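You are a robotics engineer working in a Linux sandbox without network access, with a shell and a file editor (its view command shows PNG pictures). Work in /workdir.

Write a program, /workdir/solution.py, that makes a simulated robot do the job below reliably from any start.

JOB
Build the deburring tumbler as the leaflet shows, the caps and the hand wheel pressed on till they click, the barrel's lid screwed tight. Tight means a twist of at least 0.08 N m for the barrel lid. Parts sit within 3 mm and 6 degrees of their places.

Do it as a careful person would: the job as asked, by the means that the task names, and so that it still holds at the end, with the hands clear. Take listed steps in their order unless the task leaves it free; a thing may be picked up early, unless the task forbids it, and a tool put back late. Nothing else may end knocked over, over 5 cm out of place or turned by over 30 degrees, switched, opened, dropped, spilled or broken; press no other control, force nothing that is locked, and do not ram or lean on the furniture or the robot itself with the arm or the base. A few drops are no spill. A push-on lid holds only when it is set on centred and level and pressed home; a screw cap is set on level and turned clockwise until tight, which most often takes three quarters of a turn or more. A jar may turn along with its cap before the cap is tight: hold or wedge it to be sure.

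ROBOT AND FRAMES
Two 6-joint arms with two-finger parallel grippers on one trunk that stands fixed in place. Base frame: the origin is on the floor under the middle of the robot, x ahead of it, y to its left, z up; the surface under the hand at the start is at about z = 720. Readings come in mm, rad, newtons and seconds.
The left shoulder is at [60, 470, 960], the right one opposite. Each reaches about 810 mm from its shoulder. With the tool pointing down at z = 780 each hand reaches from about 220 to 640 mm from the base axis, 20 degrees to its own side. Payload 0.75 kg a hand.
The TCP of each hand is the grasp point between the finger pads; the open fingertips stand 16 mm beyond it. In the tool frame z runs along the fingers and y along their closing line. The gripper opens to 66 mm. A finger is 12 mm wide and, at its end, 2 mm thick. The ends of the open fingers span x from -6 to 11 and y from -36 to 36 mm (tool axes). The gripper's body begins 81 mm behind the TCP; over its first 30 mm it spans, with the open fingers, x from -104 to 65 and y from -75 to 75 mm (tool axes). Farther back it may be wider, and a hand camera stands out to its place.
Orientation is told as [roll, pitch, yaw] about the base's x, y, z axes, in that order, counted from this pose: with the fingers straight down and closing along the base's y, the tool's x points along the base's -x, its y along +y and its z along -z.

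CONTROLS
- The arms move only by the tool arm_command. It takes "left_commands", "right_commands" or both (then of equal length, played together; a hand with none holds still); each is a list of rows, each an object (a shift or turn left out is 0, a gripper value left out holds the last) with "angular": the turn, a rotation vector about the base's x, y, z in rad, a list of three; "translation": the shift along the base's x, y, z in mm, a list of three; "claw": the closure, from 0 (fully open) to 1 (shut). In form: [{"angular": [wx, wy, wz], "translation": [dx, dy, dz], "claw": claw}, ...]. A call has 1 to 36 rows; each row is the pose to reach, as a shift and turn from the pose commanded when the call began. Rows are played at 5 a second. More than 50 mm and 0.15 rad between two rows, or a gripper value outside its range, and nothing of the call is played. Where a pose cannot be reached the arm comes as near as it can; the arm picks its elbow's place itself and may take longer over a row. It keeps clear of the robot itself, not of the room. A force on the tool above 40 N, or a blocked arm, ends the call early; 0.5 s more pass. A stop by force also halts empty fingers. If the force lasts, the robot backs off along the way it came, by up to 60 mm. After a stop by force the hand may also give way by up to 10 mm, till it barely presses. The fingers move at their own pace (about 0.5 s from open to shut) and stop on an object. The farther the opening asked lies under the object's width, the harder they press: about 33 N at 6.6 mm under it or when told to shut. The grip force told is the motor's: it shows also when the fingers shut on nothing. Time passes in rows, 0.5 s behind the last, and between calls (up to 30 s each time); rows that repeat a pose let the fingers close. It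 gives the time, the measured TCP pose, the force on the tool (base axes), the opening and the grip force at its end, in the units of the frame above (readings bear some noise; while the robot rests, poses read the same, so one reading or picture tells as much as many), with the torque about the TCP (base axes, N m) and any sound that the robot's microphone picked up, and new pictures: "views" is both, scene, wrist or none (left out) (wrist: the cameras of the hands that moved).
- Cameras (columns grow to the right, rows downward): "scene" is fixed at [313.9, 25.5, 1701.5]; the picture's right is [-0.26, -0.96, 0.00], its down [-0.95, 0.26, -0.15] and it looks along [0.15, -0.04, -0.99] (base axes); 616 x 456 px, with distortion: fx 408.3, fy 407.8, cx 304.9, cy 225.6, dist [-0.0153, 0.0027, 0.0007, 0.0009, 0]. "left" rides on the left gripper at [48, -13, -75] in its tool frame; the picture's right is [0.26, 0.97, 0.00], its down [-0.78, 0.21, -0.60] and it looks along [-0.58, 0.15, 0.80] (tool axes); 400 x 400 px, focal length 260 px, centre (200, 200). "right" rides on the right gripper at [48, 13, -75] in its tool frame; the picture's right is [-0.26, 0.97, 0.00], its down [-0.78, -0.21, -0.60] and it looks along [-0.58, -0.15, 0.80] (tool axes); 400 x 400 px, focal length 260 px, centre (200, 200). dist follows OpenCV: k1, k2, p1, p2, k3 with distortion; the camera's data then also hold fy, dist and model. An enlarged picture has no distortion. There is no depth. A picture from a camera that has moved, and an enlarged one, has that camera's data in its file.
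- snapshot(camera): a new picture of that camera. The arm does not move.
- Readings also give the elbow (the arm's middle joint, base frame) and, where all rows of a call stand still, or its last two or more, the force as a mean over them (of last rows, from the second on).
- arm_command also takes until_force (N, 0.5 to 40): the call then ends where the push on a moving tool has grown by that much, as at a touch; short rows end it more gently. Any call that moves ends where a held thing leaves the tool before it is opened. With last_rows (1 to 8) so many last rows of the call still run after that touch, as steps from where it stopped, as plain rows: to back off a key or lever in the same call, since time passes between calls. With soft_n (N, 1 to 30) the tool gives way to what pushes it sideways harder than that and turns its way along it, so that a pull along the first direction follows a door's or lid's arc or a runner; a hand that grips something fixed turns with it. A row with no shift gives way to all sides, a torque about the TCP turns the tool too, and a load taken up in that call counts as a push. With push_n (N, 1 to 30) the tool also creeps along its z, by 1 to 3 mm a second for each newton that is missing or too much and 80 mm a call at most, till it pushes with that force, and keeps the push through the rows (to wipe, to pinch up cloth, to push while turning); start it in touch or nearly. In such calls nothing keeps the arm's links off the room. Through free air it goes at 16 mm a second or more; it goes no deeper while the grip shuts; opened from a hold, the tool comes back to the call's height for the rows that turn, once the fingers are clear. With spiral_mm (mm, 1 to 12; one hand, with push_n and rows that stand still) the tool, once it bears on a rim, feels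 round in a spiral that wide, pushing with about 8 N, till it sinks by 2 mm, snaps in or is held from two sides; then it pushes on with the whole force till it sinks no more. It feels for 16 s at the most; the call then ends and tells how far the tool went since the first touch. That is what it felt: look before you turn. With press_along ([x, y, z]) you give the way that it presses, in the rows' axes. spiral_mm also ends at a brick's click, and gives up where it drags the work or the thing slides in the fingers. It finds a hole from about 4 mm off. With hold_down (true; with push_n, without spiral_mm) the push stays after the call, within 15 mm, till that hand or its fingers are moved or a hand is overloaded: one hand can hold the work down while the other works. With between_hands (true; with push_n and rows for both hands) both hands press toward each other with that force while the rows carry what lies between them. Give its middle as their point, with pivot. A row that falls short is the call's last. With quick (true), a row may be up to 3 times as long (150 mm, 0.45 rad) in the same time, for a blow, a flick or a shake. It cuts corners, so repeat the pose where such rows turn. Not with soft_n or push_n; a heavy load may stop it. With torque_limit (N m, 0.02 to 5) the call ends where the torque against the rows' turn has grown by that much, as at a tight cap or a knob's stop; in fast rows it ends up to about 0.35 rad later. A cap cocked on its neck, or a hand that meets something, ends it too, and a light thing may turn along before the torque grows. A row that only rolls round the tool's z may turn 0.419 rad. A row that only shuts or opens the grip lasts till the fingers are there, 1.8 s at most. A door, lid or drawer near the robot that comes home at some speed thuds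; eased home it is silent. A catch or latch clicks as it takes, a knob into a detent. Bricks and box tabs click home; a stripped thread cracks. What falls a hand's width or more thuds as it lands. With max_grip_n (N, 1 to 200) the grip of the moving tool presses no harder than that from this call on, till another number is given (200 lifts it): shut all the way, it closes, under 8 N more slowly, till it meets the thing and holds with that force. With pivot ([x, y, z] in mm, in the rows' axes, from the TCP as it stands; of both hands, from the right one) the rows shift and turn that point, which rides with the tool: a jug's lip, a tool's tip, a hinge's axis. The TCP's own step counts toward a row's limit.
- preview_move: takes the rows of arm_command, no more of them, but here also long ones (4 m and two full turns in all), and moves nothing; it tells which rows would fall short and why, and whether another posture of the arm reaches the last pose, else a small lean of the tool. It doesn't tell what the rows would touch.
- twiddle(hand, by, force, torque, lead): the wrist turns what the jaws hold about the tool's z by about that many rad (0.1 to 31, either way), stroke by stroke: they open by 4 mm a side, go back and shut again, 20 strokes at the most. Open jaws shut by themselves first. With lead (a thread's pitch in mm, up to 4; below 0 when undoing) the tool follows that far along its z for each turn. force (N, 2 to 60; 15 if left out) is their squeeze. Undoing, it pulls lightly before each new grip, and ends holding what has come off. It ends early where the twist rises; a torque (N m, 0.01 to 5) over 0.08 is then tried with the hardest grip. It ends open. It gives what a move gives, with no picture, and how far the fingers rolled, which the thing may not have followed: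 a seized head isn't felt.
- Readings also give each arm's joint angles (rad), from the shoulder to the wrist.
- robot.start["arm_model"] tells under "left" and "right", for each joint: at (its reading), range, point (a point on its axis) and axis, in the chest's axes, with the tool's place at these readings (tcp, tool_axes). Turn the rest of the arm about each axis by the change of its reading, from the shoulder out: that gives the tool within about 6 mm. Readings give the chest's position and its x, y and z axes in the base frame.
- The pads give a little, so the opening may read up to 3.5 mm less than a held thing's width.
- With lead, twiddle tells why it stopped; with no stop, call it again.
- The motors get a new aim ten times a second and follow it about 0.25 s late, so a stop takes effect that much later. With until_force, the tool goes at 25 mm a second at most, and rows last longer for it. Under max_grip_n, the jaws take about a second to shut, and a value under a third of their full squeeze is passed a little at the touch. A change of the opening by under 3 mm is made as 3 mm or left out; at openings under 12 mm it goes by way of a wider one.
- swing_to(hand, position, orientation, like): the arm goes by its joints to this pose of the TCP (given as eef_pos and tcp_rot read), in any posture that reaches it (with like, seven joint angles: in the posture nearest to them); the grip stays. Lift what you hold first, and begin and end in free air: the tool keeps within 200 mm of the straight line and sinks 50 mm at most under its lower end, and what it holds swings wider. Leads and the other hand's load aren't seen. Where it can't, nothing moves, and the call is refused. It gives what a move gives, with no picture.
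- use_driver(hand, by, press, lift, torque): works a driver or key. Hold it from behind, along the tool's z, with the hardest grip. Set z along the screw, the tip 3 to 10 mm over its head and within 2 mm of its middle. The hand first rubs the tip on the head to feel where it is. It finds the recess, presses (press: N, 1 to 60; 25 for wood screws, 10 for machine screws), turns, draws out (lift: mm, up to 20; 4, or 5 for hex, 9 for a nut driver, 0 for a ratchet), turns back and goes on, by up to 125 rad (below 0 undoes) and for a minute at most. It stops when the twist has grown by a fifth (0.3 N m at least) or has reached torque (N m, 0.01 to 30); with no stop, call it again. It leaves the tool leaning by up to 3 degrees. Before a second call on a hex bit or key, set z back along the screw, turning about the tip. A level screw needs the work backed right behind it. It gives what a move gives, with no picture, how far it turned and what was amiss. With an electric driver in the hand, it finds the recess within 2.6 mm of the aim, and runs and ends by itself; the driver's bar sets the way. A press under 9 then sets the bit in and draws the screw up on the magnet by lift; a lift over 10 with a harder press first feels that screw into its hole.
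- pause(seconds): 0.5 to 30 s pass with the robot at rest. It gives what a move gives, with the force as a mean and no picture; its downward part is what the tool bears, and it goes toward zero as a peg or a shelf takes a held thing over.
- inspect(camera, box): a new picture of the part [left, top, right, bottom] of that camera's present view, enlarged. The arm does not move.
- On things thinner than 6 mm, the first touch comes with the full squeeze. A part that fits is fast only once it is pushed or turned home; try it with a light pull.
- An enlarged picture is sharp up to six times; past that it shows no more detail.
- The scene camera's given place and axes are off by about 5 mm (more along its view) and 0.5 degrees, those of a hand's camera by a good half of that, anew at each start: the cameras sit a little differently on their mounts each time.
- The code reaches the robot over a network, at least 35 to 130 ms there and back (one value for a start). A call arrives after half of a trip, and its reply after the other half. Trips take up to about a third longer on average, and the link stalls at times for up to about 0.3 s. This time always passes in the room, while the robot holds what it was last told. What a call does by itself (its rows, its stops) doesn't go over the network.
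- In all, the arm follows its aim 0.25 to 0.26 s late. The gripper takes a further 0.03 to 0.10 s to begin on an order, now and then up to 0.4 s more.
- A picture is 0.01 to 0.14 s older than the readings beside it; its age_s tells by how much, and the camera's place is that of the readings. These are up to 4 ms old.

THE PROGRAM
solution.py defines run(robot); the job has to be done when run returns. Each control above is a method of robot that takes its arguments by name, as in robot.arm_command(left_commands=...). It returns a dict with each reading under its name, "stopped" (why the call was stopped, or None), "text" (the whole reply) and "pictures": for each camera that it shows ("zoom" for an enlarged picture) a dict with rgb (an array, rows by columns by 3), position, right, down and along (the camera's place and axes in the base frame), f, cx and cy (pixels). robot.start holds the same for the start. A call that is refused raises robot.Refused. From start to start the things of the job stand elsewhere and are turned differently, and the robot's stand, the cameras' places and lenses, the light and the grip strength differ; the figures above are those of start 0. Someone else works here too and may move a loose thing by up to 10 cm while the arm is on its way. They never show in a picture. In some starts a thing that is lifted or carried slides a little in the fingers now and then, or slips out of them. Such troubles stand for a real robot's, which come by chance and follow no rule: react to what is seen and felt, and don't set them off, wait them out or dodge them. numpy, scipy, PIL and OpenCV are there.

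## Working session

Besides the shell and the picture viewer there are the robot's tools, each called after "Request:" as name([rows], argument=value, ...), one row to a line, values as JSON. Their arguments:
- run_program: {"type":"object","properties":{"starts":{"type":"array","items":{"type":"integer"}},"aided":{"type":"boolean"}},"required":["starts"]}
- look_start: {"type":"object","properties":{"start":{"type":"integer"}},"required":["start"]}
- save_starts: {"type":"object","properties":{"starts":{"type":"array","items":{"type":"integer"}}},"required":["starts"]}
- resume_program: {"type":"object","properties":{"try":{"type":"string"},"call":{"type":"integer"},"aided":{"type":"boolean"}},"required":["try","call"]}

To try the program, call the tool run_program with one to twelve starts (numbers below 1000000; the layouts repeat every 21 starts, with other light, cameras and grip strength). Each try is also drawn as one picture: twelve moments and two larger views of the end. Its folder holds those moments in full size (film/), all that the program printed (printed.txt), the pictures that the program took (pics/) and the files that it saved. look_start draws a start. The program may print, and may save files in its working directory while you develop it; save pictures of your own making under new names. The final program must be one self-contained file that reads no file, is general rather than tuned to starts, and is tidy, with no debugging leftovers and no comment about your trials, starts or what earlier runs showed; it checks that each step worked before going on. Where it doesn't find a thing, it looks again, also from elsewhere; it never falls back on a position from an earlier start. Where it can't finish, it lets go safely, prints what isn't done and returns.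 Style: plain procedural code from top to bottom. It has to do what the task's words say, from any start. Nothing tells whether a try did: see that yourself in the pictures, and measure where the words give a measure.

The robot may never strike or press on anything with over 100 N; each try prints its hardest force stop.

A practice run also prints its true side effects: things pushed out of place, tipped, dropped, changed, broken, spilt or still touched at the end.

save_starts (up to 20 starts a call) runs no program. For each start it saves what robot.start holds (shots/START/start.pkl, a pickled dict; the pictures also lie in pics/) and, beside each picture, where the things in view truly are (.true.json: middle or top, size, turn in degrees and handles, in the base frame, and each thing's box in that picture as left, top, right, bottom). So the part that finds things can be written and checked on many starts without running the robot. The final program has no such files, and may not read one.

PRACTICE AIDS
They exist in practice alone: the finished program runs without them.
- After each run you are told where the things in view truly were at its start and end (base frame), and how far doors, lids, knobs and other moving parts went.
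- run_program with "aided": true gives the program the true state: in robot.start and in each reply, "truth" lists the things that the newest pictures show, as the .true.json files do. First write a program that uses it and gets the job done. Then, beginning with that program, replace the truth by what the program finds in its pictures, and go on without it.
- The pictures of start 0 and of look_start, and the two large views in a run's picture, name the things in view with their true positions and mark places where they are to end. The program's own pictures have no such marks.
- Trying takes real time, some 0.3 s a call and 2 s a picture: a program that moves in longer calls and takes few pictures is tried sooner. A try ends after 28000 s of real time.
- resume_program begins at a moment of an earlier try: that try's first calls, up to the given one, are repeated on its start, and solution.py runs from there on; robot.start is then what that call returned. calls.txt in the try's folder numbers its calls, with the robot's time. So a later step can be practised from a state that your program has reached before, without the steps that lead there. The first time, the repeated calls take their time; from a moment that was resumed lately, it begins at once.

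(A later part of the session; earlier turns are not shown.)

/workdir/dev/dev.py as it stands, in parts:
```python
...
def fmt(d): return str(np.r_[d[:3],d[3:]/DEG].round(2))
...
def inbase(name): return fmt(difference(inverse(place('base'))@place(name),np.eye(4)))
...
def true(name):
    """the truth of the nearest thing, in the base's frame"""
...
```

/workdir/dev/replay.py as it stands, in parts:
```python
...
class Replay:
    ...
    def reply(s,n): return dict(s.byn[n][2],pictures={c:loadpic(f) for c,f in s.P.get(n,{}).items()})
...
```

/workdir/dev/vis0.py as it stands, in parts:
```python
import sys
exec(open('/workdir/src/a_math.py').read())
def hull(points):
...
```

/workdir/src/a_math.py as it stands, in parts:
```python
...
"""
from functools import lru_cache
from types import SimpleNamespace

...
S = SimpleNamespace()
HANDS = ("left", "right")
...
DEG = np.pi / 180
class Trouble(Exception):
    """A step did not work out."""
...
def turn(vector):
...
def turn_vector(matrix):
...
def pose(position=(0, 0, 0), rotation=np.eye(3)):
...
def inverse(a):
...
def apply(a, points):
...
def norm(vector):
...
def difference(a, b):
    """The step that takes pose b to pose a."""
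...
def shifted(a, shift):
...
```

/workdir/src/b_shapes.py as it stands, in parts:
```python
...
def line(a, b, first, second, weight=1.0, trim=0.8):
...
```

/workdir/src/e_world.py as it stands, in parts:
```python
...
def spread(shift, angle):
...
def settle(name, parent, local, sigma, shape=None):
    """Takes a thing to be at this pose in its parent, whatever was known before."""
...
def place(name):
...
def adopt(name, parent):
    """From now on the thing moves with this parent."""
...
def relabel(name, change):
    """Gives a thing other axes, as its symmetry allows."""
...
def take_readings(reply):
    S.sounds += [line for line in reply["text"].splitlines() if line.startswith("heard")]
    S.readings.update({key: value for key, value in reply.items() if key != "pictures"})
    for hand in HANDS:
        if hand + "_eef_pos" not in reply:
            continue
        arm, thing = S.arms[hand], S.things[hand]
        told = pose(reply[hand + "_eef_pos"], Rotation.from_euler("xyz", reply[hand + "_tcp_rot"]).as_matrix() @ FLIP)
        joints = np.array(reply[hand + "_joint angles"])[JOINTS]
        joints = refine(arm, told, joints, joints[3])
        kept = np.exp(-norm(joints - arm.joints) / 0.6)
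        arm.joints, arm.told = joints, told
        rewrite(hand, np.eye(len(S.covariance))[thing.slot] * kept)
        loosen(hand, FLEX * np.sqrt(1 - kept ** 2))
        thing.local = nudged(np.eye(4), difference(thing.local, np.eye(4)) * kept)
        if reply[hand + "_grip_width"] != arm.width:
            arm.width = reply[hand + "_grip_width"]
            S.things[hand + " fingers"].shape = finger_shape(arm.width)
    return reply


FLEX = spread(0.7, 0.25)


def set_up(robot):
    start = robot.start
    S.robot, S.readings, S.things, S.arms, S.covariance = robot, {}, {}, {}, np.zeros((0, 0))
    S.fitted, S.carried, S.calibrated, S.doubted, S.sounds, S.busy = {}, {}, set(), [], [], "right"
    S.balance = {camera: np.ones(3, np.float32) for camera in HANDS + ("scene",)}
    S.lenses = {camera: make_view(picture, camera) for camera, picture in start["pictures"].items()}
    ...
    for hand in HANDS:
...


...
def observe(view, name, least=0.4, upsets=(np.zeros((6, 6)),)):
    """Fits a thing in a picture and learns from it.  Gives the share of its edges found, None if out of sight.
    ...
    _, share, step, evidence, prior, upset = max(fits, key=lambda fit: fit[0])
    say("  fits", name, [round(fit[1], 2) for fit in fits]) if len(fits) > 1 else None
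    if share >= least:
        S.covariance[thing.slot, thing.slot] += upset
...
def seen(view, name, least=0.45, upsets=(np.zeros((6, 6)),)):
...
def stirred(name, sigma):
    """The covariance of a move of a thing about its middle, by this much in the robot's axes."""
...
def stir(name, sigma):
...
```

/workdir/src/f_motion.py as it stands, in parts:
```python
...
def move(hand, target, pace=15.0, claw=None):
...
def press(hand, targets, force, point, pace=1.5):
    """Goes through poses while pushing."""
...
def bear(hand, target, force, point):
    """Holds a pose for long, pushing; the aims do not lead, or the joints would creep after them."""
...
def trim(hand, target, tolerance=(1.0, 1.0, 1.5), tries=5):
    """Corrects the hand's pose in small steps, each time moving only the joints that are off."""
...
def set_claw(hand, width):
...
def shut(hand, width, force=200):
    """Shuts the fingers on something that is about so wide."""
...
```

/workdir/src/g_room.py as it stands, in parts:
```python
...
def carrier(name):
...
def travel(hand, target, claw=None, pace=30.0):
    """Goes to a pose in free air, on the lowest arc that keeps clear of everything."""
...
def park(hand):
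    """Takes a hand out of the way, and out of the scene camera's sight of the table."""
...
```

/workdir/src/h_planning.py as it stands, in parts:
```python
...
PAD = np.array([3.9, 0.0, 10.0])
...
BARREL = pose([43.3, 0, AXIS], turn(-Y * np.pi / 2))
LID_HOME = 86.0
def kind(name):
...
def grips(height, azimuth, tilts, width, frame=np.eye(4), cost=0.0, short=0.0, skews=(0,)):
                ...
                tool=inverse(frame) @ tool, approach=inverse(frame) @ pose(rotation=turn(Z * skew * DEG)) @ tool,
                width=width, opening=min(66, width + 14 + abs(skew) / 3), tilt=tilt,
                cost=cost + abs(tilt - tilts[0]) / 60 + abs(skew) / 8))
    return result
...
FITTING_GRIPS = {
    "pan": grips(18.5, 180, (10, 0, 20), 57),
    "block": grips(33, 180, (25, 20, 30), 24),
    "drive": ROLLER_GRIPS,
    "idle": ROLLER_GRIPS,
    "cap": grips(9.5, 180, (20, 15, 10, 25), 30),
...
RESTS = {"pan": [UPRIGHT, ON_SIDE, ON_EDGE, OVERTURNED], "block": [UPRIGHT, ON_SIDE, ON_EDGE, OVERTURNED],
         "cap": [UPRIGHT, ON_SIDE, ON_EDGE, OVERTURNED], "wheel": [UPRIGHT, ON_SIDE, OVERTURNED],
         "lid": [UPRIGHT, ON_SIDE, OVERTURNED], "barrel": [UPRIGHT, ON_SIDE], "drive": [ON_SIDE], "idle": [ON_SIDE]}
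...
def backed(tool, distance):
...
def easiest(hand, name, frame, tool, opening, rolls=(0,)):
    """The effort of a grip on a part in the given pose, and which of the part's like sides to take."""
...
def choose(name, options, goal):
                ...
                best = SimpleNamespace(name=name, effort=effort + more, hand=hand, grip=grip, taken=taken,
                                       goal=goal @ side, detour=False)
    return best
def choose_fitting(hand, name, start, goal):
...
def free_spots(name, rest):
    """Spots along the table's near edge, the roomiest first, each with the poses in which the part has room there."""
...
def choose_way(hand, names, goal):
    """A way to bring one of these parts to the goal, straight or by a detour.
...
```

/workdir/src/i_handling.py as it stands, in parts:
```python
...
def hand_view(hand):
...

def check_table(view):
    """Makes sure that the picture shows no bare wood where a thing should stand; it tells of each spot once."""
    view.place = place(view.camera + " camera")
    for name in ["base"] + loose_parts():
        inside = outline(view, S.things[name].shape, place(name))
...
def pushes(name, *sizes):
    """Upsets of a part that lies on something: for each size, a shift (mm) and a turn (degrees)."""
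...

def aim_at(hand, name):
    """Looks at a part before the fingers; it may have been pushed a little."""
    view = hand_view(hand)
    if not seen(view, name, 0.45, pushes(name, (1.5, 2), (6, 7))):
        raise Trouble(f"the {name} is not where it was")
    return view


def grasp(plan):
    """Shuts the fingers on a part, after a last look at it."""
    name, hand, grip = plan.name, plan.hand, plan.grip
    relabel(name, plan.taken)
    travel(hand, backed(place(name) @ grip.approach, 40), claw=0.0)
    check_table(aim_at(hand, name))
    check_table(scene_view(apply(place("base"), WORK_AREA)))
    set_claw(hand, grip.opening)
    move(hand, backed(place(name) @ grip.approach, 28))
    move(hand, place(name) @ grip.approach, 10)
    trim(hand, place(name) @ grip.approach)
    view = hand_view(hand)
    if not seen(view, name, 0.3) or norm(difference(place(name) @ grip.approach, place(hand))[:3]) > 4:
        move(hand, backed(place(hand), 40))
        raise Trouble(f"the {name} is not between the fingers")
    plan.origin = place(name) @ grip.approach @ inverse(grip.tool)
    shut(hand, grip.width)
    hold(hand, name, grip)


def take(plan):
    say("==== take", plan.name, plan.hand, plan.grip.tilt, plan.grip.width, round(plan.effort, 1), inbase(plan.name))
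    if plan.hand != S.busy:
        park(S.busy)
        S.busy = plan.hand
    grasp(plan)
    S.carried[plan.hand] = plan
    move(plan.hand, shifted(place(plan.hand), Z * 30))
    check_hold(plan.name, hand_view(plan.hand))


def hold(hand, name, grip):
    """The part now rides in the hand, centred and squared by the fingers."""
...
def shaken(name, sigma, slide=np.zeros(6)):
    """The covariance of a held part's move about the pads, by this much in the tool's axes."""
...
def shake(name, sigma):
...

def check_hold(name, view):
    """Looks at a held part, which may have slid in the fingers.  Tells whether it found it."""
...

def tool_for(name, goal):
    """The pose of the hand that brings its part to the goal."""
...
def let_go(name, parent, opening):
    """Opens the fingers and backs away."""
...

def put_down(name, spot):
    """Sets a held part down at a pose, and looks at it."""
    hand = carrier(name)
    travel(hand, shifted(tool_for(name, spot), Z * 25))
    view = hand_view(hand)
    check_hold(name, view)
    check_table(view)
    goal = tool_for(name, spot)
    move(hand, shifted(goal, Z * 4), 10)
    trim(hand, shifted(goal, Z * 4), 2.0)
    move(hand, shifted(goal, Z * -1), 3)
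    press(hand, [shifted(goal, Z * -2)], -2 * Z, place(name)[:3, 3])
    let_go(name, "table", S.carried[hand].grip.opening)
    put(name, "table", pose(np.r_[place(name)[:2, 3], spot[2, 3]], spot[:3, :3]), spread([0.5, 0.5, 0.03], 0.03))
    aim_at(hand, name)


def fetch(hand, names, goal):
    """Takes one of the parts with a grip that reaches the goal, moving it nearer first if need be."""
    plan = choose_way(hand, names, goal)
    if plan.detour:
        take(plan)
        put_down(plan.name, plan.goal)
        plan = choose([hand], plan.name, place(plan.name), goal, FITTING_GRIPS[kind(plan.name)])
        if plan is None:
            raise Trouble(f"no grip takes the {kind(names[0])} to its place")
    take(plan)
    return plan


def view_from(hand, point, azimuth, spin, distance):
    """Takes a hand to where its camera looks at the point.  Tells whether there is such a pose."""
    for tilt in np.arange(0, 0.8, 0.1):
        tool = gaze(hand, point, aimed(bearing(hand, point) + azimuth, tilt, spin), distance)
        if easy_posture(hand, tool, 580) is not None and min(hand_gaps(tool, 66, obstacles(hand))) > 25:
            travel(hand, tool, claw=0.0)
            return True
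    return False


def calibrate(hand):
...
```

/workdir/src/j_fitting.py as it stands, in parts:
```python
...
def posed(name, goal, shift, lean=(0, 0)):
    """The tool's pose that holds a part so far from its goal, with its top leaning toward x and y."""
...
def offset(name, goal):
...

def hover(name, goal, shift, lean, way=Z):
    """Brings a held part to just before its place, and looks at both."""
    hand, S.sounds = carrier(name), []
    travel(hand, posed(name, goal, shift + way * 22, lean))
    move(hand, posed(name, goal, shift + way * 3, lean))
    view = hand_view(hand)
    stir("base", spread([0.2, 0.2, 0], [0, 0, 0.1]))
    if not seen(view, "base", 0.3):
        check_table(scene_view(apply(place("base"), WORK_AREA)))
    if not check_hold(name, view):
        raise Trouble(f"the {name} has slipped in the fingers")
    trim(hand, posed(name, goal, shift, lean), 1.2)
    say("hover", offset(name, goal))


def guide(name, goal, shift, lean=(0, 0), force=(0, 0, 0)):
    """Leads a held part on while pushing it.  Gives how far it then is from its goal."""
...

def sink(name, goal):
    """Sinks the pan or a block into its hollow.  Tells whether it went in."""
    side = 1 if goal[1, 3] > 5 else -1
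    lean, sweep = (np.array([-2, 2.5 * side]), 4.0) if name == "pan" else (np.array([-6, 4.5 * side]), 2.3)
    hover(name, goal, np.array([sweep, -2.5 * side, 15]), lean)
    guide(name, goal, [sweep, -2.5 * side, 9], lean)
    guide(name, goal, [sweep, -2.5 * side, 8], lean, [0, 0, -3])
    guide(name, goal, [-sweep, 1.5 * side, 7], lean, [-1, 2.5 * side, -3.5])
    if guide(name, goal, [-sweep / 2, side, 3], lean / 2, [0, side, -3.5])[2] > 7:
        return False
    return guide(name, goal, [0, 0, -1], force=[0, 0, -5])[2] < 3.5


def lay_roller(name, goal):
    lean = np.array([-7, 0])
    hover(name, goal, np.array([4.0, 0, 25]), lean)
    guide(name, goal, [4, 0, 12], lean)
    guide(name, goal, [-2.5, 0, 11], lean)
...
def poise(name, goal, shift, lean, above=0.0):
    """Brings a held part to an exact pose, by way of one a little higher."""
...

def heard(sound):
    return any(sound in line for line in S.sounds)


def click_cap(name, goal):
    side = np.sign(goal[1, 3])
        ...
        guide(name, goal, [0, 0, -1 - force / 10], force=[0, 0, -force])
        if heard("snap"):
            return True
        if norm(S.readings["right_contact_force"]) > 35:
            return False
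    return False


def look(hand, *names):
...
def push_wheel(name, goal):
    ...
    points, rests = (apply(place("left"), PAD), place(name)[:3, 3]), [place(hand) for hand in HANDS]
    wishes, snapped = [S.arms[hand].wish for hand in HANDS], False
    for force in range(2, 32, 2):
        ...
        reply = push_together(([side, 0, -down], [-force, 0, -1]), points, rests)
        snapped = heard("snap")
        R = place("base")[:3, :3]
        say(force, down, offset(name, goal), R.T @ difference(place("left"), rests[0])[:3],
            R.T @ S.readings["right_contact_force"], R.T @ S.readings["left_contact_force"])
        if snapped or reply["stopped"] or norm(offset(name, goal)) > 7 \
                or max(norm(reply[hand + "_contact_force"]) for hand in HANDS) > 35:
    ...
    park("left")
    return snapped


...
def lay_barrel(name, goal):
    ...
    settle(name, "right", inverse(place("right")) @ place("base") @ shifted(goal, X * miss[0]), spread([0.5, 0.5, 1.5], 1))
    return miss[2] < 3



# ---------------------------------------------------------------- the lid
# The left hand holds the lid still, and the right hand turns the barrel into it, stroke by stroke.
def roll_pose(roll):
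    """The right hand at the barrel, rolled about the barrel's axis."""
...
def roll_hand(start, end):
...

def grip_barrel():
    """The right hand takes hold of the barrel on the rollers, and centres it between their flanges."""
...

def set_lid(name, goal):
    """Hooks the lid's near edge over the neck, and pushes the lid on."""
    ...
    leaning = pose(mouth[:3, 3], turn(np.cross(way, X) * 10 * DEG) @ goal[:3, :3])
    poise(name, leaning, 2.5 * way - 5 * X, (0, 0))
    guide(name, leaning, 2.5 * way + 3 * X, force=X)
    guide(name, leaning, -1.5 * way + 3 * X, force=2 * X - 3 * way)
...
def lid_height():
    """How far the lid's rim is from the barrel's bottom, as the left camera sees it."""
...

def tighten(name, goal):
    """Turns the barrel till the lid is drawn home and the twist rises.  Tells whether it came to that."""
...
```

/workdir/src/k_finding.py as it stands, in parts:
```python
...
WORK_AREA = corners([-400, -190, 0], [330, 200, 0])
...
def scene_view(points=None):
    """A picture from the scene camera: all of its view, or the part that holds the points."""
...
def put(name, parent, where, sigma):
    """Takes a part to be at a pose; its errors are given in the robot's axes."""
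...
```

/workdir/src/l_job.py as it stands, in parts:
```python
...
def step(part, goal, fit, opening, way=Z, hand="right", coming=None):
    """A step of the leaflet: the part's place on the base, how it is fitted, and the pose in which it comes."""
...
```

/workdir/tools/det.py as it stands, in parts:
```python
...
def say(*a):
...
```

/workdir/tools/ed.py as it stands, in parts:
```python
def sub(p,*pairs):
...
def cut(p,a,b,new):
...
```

```bash
cd /workdir && cat > /tmp/e1.py <<'EOF'
exec(open('/workdir/tools/ed.py').read())
sub('src/a_math.py',("from functools import lru_cache\n","from collections import Counter\nfrom functools import lru_cache\n"))
sub('src/e_world.py',
 ('''    S.sounds += [line for line in reply["text"].splitlines() if line.startswith("heard")]''',
  '''    S.sounds += "".join(text for text in reply["text"].splitlines() if text.startswith("heard"))'''),
 ('''    S.fitted, S.carried, S.calibrated, S.doubted, S.sounds, S.busy = {}, {}, set(), [], [], "right"''',
  '''    S.fitted, S.carried, S.calibrated, S.doubted, S.mishaps, S.sounds, S.busy = {}, {}, set(), [], Counter(), "", "right"'''),
 ('''FLEX = spread(0.7, 0.25)
''','''def clicked():
    """Whether a part was heard to click home, and not to come off again."""
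    return S.sounds.rfind("snap") > S.sounds.rfind("pop")


FLEX = spread(0.7, 0.25)
'''),
 ('''    say("  fits", name, [round(fit[1], 2) for fit in fits]) if len(fits) > 1 else None
''',''))
sub('src/h_planning.py',
 ("width=width, opening=min(66, width + 14 + abs(skew) / 3), tilt=tilt,\n                cost","width=width, opening=min(66, width + 14 + abs(skew) / 3),\n                cost"),
 ("goal=goal @ side, detour=False)","goal=goal @ side, detour=False, step=None)"))
cut('src/i_handling.py','def check_table(view):','    for name in ["base"]','''def check_table():
    """Makes sure that the scene camera shows no bare wood where a thing should stand; it tells of each spot once."""
    view = scene_view(apply(place("base"), WORK_AREA))
''')
cut('src/i_handling.py','def aim_at(','def hold(','''def aim_at(hand, name):
    """Looks at a part before the fingers; it may have been pushed a little."""
    if not seen(hand_view(hand), name, 0.45, pushes(name, (1.5, 2), (6, 7))):
        raise Trouble(f"the {name} is not where it was")


def grasp(name, hand, grip):
    """Shuts the fingers on a part, after a last look at it.  Gives the pose in which the part was."""
    travel(hand, backed(place(name) @ grip.approach, 40), claw=0.0)
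    S.mishaps[name] += 1
    aim_at(hand, name)
    check_table()
    set_claw(hand, grip.opening)
    move(hand, backed(place(name) @ grip.approach, 28))
    move(hand, place(name) @ grip.approach, 10)
    trim(hand, place(name) @ grip.approach)
    if not seen(hand_view(hand), name, 0.3) or norm(difference(place(name) @ grip.approach, place(hand))[:3]) > 4:
        move(hand, backed(place(hand), 40))
        raise Trouble(f"the {name} is not between the fingers")
    origin = place(name) @ grip.approach @ inverse(grip.tool)
    shut(hand, grip.width, 18 if name == "barrel" else 200)
    hold(hand, name, grip)
    S.mishaps[name] = 0
    return origin


def take(plan):
    say("==== take", plan.name, plan.hand, plan.detour, plan.grip.width, round(plan.effort, 1), inbase(plan.name))
    if plan.hand != S.busy:
        park(S.busy)
        S.busy = plan.hand
    relabel(plan.name, plan.taken)
    plan.origin = grasp(plan.name, plan.hand, plan.grip)
    S.carried[plan.hand] = plan
    move(plan.hand, shifted(place(plan.hand), Z * 30))
    find_held(plan.name, hand_view(plan.hand))


''')
cut('src/i_handling.py','def check_hold(','def tool_for(','''def find_held(name, view):
    """Looks at a held part, which may have slid in the fingers.  Tells whether it found it."""
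    hand = carrier(name)
    if S.arms[hand].width < 5:
        raise Trouble(f"the {name} has slipped out of the fingers")
    down = np.r_[place(hand)[2, :3] * [1, 0, 1], 0, 0, 0]
    found = seen(view, name, 0.5, [shaken(name, spread([shift, 0.1, shift], [0.2, swing, 0.2]), down * slide)
                                   for shift, slide, swing in ((0.4, 1.5, 1.5), (1.5, 3, 4), (2, 8, 15))])
    say("hold", name, found, fmt(difference(S.things[name].local, inverse(S.carried[hand].grip.tool))))
    return found


def check_hold(name, view):
    """Makes sure that a part is still held well enough to be fitted."""
    if not find_held(name, view):
        raise Trouble(f"the {name} is not seen in the fingers as it was taken")
    slid = S.things[name].local @ S.carried[carrier(name)].grip.tool
    across, _, outward = apply(slid, PAD) - PAD
    if outward > 5.5 or abs(across) > 8 or norm(turn_vector(slid[:3, :3])) > (20 if name == "barrel" else 12) * DEG:
        raise Trouble(f"the {name} has slid in the fingers")


''')
cut('src/i_handling.py','def put_down(','def view_from(','''def put_down(name, spot):
    """Sets a held part down at a pose, and looks at it."""
    hand = carrier(name)
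    travel(hand, shifted(tool_for(name, spot), Z * 25))
    find_held(name, hand_view(hand))
    goal = tool_for(name, spot)
    move(hand, shifted(goal, Z * 4), 10)
    trim(hand, shifted(goal, Z * 4), 2.0)
    move(hand, shifted(goal, Z * -1), 3)
    press(hand, [shifted(goal, Z * -2)], -2 * Z, place(name)[:3, 3])
    let_go(name, "table", S.carried[hand].grip.opening)
    put(name, "table", pose(np.r_[place(name)[:2, 3], spot[2, 3]], spot[:3, :3]), spread([0.5, 0.5, 0.03], 0.03))
    S.mishaps[name] = 2
    aim_at(hand, name)
    S.mishaps[name] = 0


def put_back(plan):
    """Sets a held part down where it was taken, or else wherever the hand can."""
    name, hand = plan.name, plan.hand
    move(hand, shifted(place(hand), 18 * (place("base")[:3, :3] @ plan.step.way if plan.step else Z)))
    find_held(name, hand_view(hand))
    for rest in [None] + RESTS[kind(name)]:
        for spot in [plan.origin] if rest is None else [stage for _, stages in free_spots(name, rest) for stage in stages]:
            effort, side = easiest(hand, name, spot, inverse(S.things[name].local), plan.grip.width + 5)
            if effort < np.inf:
                return put_down(name, spot @ side)
    put_down(name, plan.origin)


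def fetch(hand, names, goal):
    """Takes one of the parts with a grip that reaches the goal, moving it nearer or turning it first if need be."""
    plan = choose_way(hand, names, goal)
    for _ in range(5):
        take(plan)
        if not plan.detour:
            return plan
        put_down(plan.name, plan.goal)
        plan = choose_fitting(hand, plan.name, place(plan.name), goal) or choose_way(hand, [plan.name], goal)
    raise Trouble(f"no grip takes the {plan.name} to its place")


''')

cut('src/j_fitting.py','def hover(','def guide(','''def hover(name, goal, shift, lean, way=Z):
    """Brings a held part to just before its place, and looks at both."""
    hand = carrier(name)
    travel(hand, posed(name, goal, shift + way * 22, lean))
    check_hold(name, hand_view(hand))
    move(hand, posed(name, goal, shift + way * 3, lean))
    view = hand_view(hand)
    stir("base", spread([0.2, 0.2, 0], [0, 0, 0.1]))
    if not seen(view, "base", 0.3):
        check_table()
    check_hold(name, view)
    trim(hand, posed(name, goal, shift, lean), 1.2)
    say("hover", offset(name, goal))


''')
cut('src/j_fitting.py','def sink(','def lay_roller(','''def sink(name, goal):
    """Sinks the pan or a block into its hollow.  Tells whether it went in."""
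    side = 1 if goal[1, 3] > 5 else -1
    lean, x, y = (np.array([-2, 2.5 * side]), 6.0, 3.5) if name == "pan" else (np.array([-6, 4.5 * side]), 3.2, 3.0)
    hover(name, goal, np.array([x, -y * side, 15]), lean)
    for _ in range(2):
        guide(name, goal, [x, -y * side, 9], lean)
        guide(name, goal, [x, -y * side, 8], lean, [0, 0, -3])
        guide(name, goal, [0.7 * x, 1.5 * side, 7.5], lean, [0, 2.5 * side, -3.5])
        guide(name, goal, [-0.7 * x, 1.5 * side, 7], lean, [-1, 2.5 * side, -3.5])
        if guide(name, goal, [-x / 3, side, 3], lean / 2, [0, side, -3.5])[2] < 7:
            return guide(name, goal, [0, 0, -1], force=[0, 0, -5])[2] < 3.5
        guide(name, goal, [0, 0, 14], lean)
    return False


''')
sub('src/j_fitting.py',
 ('''def heard(sound):
    return any(sound in line for line in S.sounds)


''',''),
 ('''        if heard("snap"):
            return True
        if norm(S.readings["right_contact_force"]) > 35:
            return False
    return False
''','''        if clicked() or norm(S.readings["right_contact_force"]) > 35:
            break
    return clicked()
'''),
 ('''    wishes, snapped = [S.arms[hand].wish for hand in HANDS], False''','''    wishes = [S.arms[hand].wish for hand in HANDS]'''),
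 ('''        snapped = heard("snap")
        R = place("base")[:3, :3]
        say(force, down, offset(name, goal), R.T @ difference(place("left"), rests[0])[:3],
            R.T @ S.readings["right_contact_force"], R.T @ S.readings["left_contact_force"])
        if snapped or''','''        say(force, down, offset(name, goal), S.readings["right_contact_force"], S.readings["left_contact_force"])
        if clicked() or'''),
 ('''    return snapped
''','''    return clicked()
'''),
 ("    return miss[2] < 3\n\n\n\n","    return miss[2] < 3\n\n\n"))
cut('src/j_fitting.py','def grip_barrel(','def set_lid(','''def face_barrel():
    """The right hand goes over the barrel on the rollers.  Gives how far the barrel is from its place."""
    travel("right", backed(roll_pose(0), 45), claw=0.0)
    view = hand_view("right")
    observe(view, "base")
    if not seen(view, "barrel", 0.4, [stirred("barrel", spread(size, size)) for size in (0.7, 2.5)]):
        raise Trouble("the barrel is not seen on the rollers")
    say("barrel", offset("barrel", BARREL), true("barrel"))
    return offset("barrel", BARREL)


def grip_barrel():
    """The right hand takes hold of the barrel, centres it between the flanges and holds it down."""
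    move("right", roll_pose(0), 8)
    trim("right", roll_pose(0), 0.7)
    shut("right", 56)
    adopt("barrel", "right")
    shake("barrel", spread([0.3, 1, 0.5], [1, 0.3, 1]))
    look("right", "barrel")
    say("grip", offset("barrel", BARREL))
    centred = shifted(place("right"), place("base")[:3, :3] @ -offset("barrel", BARREL))
    press("right", [centred], np.zeros(3), centred[:3, 3])
    bear("right", centred, -4 * Z, centred[:3, 3])
    say("seat", offset("barrel", BARREL))


''')
sub('src/j_fitting.py',
 ('''    poise(name, leaning, 2.5 * way - 5 * X, (0, 0))
    guide(name, leaning, 2.5 * way + 3 * X, force=X)''','''    poise(name, leaning, 3.5 * way - 5 * X, (0, 0))
    guide(name, leaning, 3.5 * way + 3 * X, force=X)'''))
cut('src/j_fitting.py','def tighten(',None,'''def twist():
    """The torque between the hands, about the barrel's axis."""
    return place("base")[:3, 0] @ np.subtract(S.readings["right_wrist_torque"], S.readings["left_wrist_torque"]) / 2


def tighten(name, goal):
    """Turns the barrel till the lid is drawn home and the twist rises.  Tells whether it came to that."""
    settle("barrel", name, pose([0, 0, -90]), spread([0.3, 0.3, 2.5], [0.5, 0.5, 0]))
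    rolls, heights, twists, weight = np.linspace(22, -22, 4), [], [], 3
    bear("left", place("left"), -weight * Z, place(name)[:3, 3])
    for stroke in range(36):
        set_claw("right", 64)
        heights.append(lid_height())
        home = heights[-1] < LID_HOME + 2.5 or heights[0] - heights[-1] > 3.5
        say("height", heights[-1], offset("barrel", BARREL))
        if stroke > 7 and heights[-8] - heights[-1] < 0.5:
            return False
        weight = min(weight + (offset("barrel", BARREL)[2] > 2), 8)
        bear("left", posed(name, goal, X * (LID_HOME - heights[-1])), -weight * Z, place(name)[:3, 3])
        roll_hand(rolls[-1] if stroke else 0, rolls[0])
        shut("right", 56, 14)
        twists.append([])
        for start, end in zip(rolls, rolls[1:]):
            roll_hand(start, end)
            twists[-1].append(twist())
            say("twist", twists[-1][-1])
            free = np.median([earlier[len(twists[-1]) - 1] for earlier in twists[:-1]] + [0.18])
            if home and twists[-1][-1] > free + 0.17:
                return True
    return False


def finish_lid(name, goal):
    """Tightens the lid, lets go with both hands, and centres the barrel again if it has moved."""
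    S.carried.pop("left", None)
    tight = tighten(name, goal)
    set_claw("right", 66)
    height = lid_height()
    say("final height", height, tight)
    move("right", backed(place("right"), 45))
    set_claw("left", 50)
    settle("barrel", "base", BARREL, spread([0.7, 0.7, 2], [1, 1, 0]))
    settle(name, "barrel", pose([0, 0, height], turn(-Z * 45 * DEG)), spread([0.2, 0.2, 0.3], [0.3, 0.3, 0]))
    move("left", backed(place("left"), 45))
    park("left")
    for _ in range(3):
        if np.all(abs(face_barrel()) < [1.3, 2, 2]):
            break
        grip_barrel()
        let_go("barrel", "base", 66)
    return tight


def screw_lid(name, goal):
    way = goal[:3, 0]
    hover(name, goal, -20 * X + 2 * way, (0, 0), way)
    face_barrel()
    grip_barrel()
    if not any(set_lid(name, goal) for _ in range(3)):
        let_go("barrel", "base", 66)
        park("right")
        return False
    return finish_lid(name, goal)


def screw_lid_on(name, goal):
    """Goes on with a lid that is on the neck already."""
    put(name, "base", place("base") @ shifted(goal, offset(name, goal)), spread(1, 1))
    grasp(name, "left", FITTING_GRIPS["lid"][0])
    face_barrel()
    move("right", roll_pose(0), 8)
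    return finish_lid(name, goal)
''')
EOF
python3 /tmp/e1.py && cat tools/feas.py tools/det.py dev/fake.py dev/load.py dev/replay.py
```

```text
exec(open('/workdir/dev/load.py').read())
import time
cv2.setNumThreads(1)
TR=pickle.load(open('/workdir/truth0.pkl','rb'))
def world(i):
    r=SimpleNamespace(start=pickle.load(open(f'/workdir/shots/{i}/start.pkl','rb')));set_up(r);from_truth(TR[i])
    if 'base' not in S.things: settle('base','table',shifted(BT,-TABLE*Z),spread([.5,.5,.03],[.03,.03,.5]),BASE)
def d(p): return 'NONE' if p is None else f"{p.hand[0]}{p.grip.width}t{p.grip.tilt}e{p.effort:.1f}"
def do(names,goal,hand='right',final=None):
    b=inverse(place('base'));names=[n for n in S.things if kind(n)==names and S.things[n].parent=='table'];s=f"{names[0][:2]}:"
    try: p=choose_way(hand,names,goal)
    except Trouble: settle(names[0],'base',b@goal,spread(1,1));return s+'NONE'
    name=p.name;s+=d(p)
    if p.effort>6: s+=str(apply(b,place(name)[:3,3])[:2].round())
    if p.detour: s+='>'+d(choose([hand],name,p.goal,goal,FITTING_GRIPS[kind(name)]))
    settle(name,'base',b@(goal if final is None else final),spread(1,1))
    return s
if __name__=='__main__':
  for i in map(int,sys.argv[1:]):
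    t=time.time();world(i);B=place('base');o=[]
    o+=[do('pan',B@pose([0,0,10]))]
    for (x,y) in SOCKETS[::-1]: o+=[do('block',B@pose([x,y,10]))]
    o+=[do('drive',B@pose([0,-21,47])@LYING),do('idle',B@pose([0,21,47])@LYING)]
    for k,(x,y) in enumerate(SOCKETS): o+=[do('cap',B@pose([x,y,47]))]
    o+=[do('wheel',B@pose([91,-21,47])@LYING@pose(rotation=turn(Z*np.pi)))]
    o+=[do('barrel',B@swivelled(BARREL,[0,0,66],SLANT),final=B@BARREL)]
    o+=[do('lid',B@pose([43.3-96.5,0,AXIS+4],turn(X*45*DEG)@turn(-Y*np.pi/2)),'left')]
    print(i,' '.join(o),f'{time.time()-t:.0f}s',flush=True)
exec(open('/workdir/dev/fake.py').read())
TR=pickle.load(open('/workdir/truth0.pkl','rb'))
V='-v' in sys.argv
_say=say
def say(*a):
    if V and 'obs' not in a[0]: _say(*a)
kinds={'chip pan':'pan','bearing block':'block','drive roller':'drive','idle roller':'idle','tumbler barrel':'barrel','bearing cap':'cap','hand wheel':'wheel','barrel lid':'lid'}
ims=[]
for i in [int(a) for a in sys.argv[1:] if a!='-v']:
    r=fake(i);t0=time.time()
    ok=find_base(),find_surroundings();miss=find_parts(PARTS,scene_view(apply(place('base'),WORK_AREA)))
    B=inverse(place('base'));out=[]
    for n in PARTS:
        if n in miss: continue
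        c=apply(B,middle(n));t=min([t for t in TR[i] if kinds.get(t['name'])==kind(n)],key=lambda t:norm(apply(inverse(BT),t['centre'])-c))
        e=c-apply(inverse(BT),t['centre']);T=B@place(n)
        dy=0 if kind(n) in ROUND else wrap(heading(T[:3,2] if n in('drive','idle') else T[:3,0])/DEG-(t['yaw']+135)-(90 if n in('drive','idle') else 0),180)
        if norm(e)>2 or abs(dy)>2.5 or n in ROLLERS: out.append(f'{n} {e.round(1)} {dy:.0f}')
    E=B@place('edge');L=B@place('leaflet') if ok[1] else np.eye(4);lt=[t for t in TR[i] if t['name']=='leaflet' and t['size'][0]>400]
    print(i,ok,miss,fmt(difference(place('base'),BT))[:60],'edge %.1f %.1f'%(-apply(inverse(E),[0,0,0])[1],heading(E[:3,0])/DEG),'leaf',L[:2,3].round(),round(heading(L[:3,0])/DEG,1),lt and (apply(inverse(BT),lt[0]['centre'])[:2]-[0,96.5]).round(),out,f'{time.time()-t0:.0f}s',r.pics)
"""offline robot whose scene camera is a stored mosaic"""
exec(open('/workdir/dev/load.py').read())
class Fake:
        d=pickle.load(open(path,'rb'));s.d=d;s.start=d['start'];s.n=0;s.pics=0
        f=d['full'];s.k=k=5;H,W=f['rgb'].shape[:2];s.F=f['f']*k;s.C=(np.array([f['cx'],f['cy']])+.5)*k-.5
        K=np.array([[f['f'],0,f['cx']],[0,f.get('fy',f['f']),f['cy']],[0,0,1]]);s.K=np.array([[s.F,0,s.C[0]],[0,s.F,s.C[1]],[0,0,1]])
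        m=cv2.initUndistortRectifyMap(K,np.array(f['dist'] if f.get('dist') is not None else [0]*5,float),None,s.K,(W*k,H*k),cv2.CV_32FC1)
        s.M=cv2.remap(f['rgb'],*m,cv2.INTER_LINEAR);s.A=np.c_[f['right'],f['down'],f['along']]
        for t in d['tiles']:
            Kt=np.array([[t['f'],0,t['cx']],[0,t['f'],t['cy']],[0,0,1]]);At=np.c_[t['right'],t['down'],t['along']]
            Hm=s.K@s.A.T@At@np.linalg.inv(Kt)
            w=cv2.warpPerspective(t['rgb'],Hm,(W*k,H*k),flags=cv2.INTER_CUBIC);mk=cv2.warpPerspective(np.full(t['rgb'].shape[:2],255,np.uint8),Hm,(W*k,H*k))
            mk=cv2.erode(mk,np.ones((7,7)))==255;s.M[mk]=w[mk]
    def snapshot(s,camera): s.pics+=1;return dict(s.d['reply'],pictures={'scene':s.d['full']})
    def inspect(s,camera,box):
        s.pics+=1;f=s.d['full'];H,W=f['rgb'].shape[:2];z=min(W/(box[2]-box[0]),H/(box[3]-box[1]))
        F=f['f']*z;c=(np.array([f['cx'],f['cy']])-box[:2]+.5)*z-.5;K=np.array([[F,0,c[0]],[0,F,c[1]],[0,0,1]])
        M=cv2.GaussianBlur(s.M,(0,0),.4*s.k/z) if z<4 else s.M
        return dict(pictures={'zoom':dict(rgb=cv2.warpPerspective(M,K@np.linalg.inv(s.K),(W,H)),f=F,cx=c[0],cy=c[1],position=f['position'],right=f['right'],down=f['down'],along=f['along'])})
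def fake(i,run='033'):
    f=glob.glob(f'/workdir/runs/*_start{i}/data.pkl')[-1];r=Fake(f);set_up(r)
    for n,name,kw,q in rec.load(f[:-9]): take_readings(q)
    return r
cv2.setNumThreads(1)
import glob
for _f in sorted(glob.glob('/workdir/src/*.py'))+['/workdir/dev/dev.py']: exec(compile(open(_f).read(),_f,'exec'))
from pics import loadpic
from mont import mont
S.balance={k:np.ones(3,np.float32) for k in('left','right','scene')}
S.robot=None
def runpics(d):
    L=rec.load(d);fs=sorted(glob.glob(d+'/pics/*.png'));groups={}
    for f in fs: groups.setdefault(f.split('/')[-1].split('_')[0],[]).append(f[:-4])
    groups=[groups[k] for k in sorted(groups,key=int)]
    i=0;state={}
    for n,name,kw,r in L:
        state=dict(state,**{k:v for k,v in r.items() if k!='pictures'})
        if r['pictures']:
            for c in r['pictures']:
                f=[f for f in groups[i] if f.endswith(c)][0]
                yield n,(kw['camera'] if c=='zoom' else c),c=='zoom',f,state
            i+=1
"""replays a recorded run with its own replies"""
exec(open('/workdir/dev/load.py').read())
class Stop(Exception): pass
class Replay:
    class Refused(Exception): pass
    def __init__(s,d,upto=10**9,hook=None):
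        s.L=rec.load(d);s.upto=upto;s.n=0;s.P={}
        for n,c,z,f,st in runpics(d): s.P.setdefault(n,{})['zoom' if z else c]=f
        s.byn={n:(name,kw,q) for n,name,kw,q in s.L};s.start=s.reply(0)
    def reply(s,n): return dict(s.byn[n][2],pictures={c:loadpic(f) for c,f in s.P.get(n,{}).items()})
    def __getattr__(s,name):
        def call(**kw):
            if s.n>=s.upto or s.n+1 not in s.byn: raise Stop()
            mv=('arm_command','swing_to')
            if name in mv and s.byn[s.n+1][0] not in mv: return dict(s.last,pictures={})
            s.n+=1
            while s.byn[s.n][0]!=name and name not in mv:
                if s.byn[s.n][0] in mv: take_readings(s.byn[s.n][2])
                s.n+=1
            if s.byn[s.n][0] in mv: s.last=s.byn[s.n][2]
            return s.reply(s.n)
        return call
def replay(d,upto,cp=None):
    import io;global LOG
    r=Replay(d,upto);old=LOG;LOG=io.StringIO()
    try:
        if cp:
            restore(r,f'{d}/{cp}')
            for todo in steps_left(): do_step(todo)
        else: run(r)
    except Stop: pass
    LOG=old;return r
def truth_of(r,n,what):
    return [t for t in r.byn[n][2].get('truth') or [] if t['name']==what]
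```

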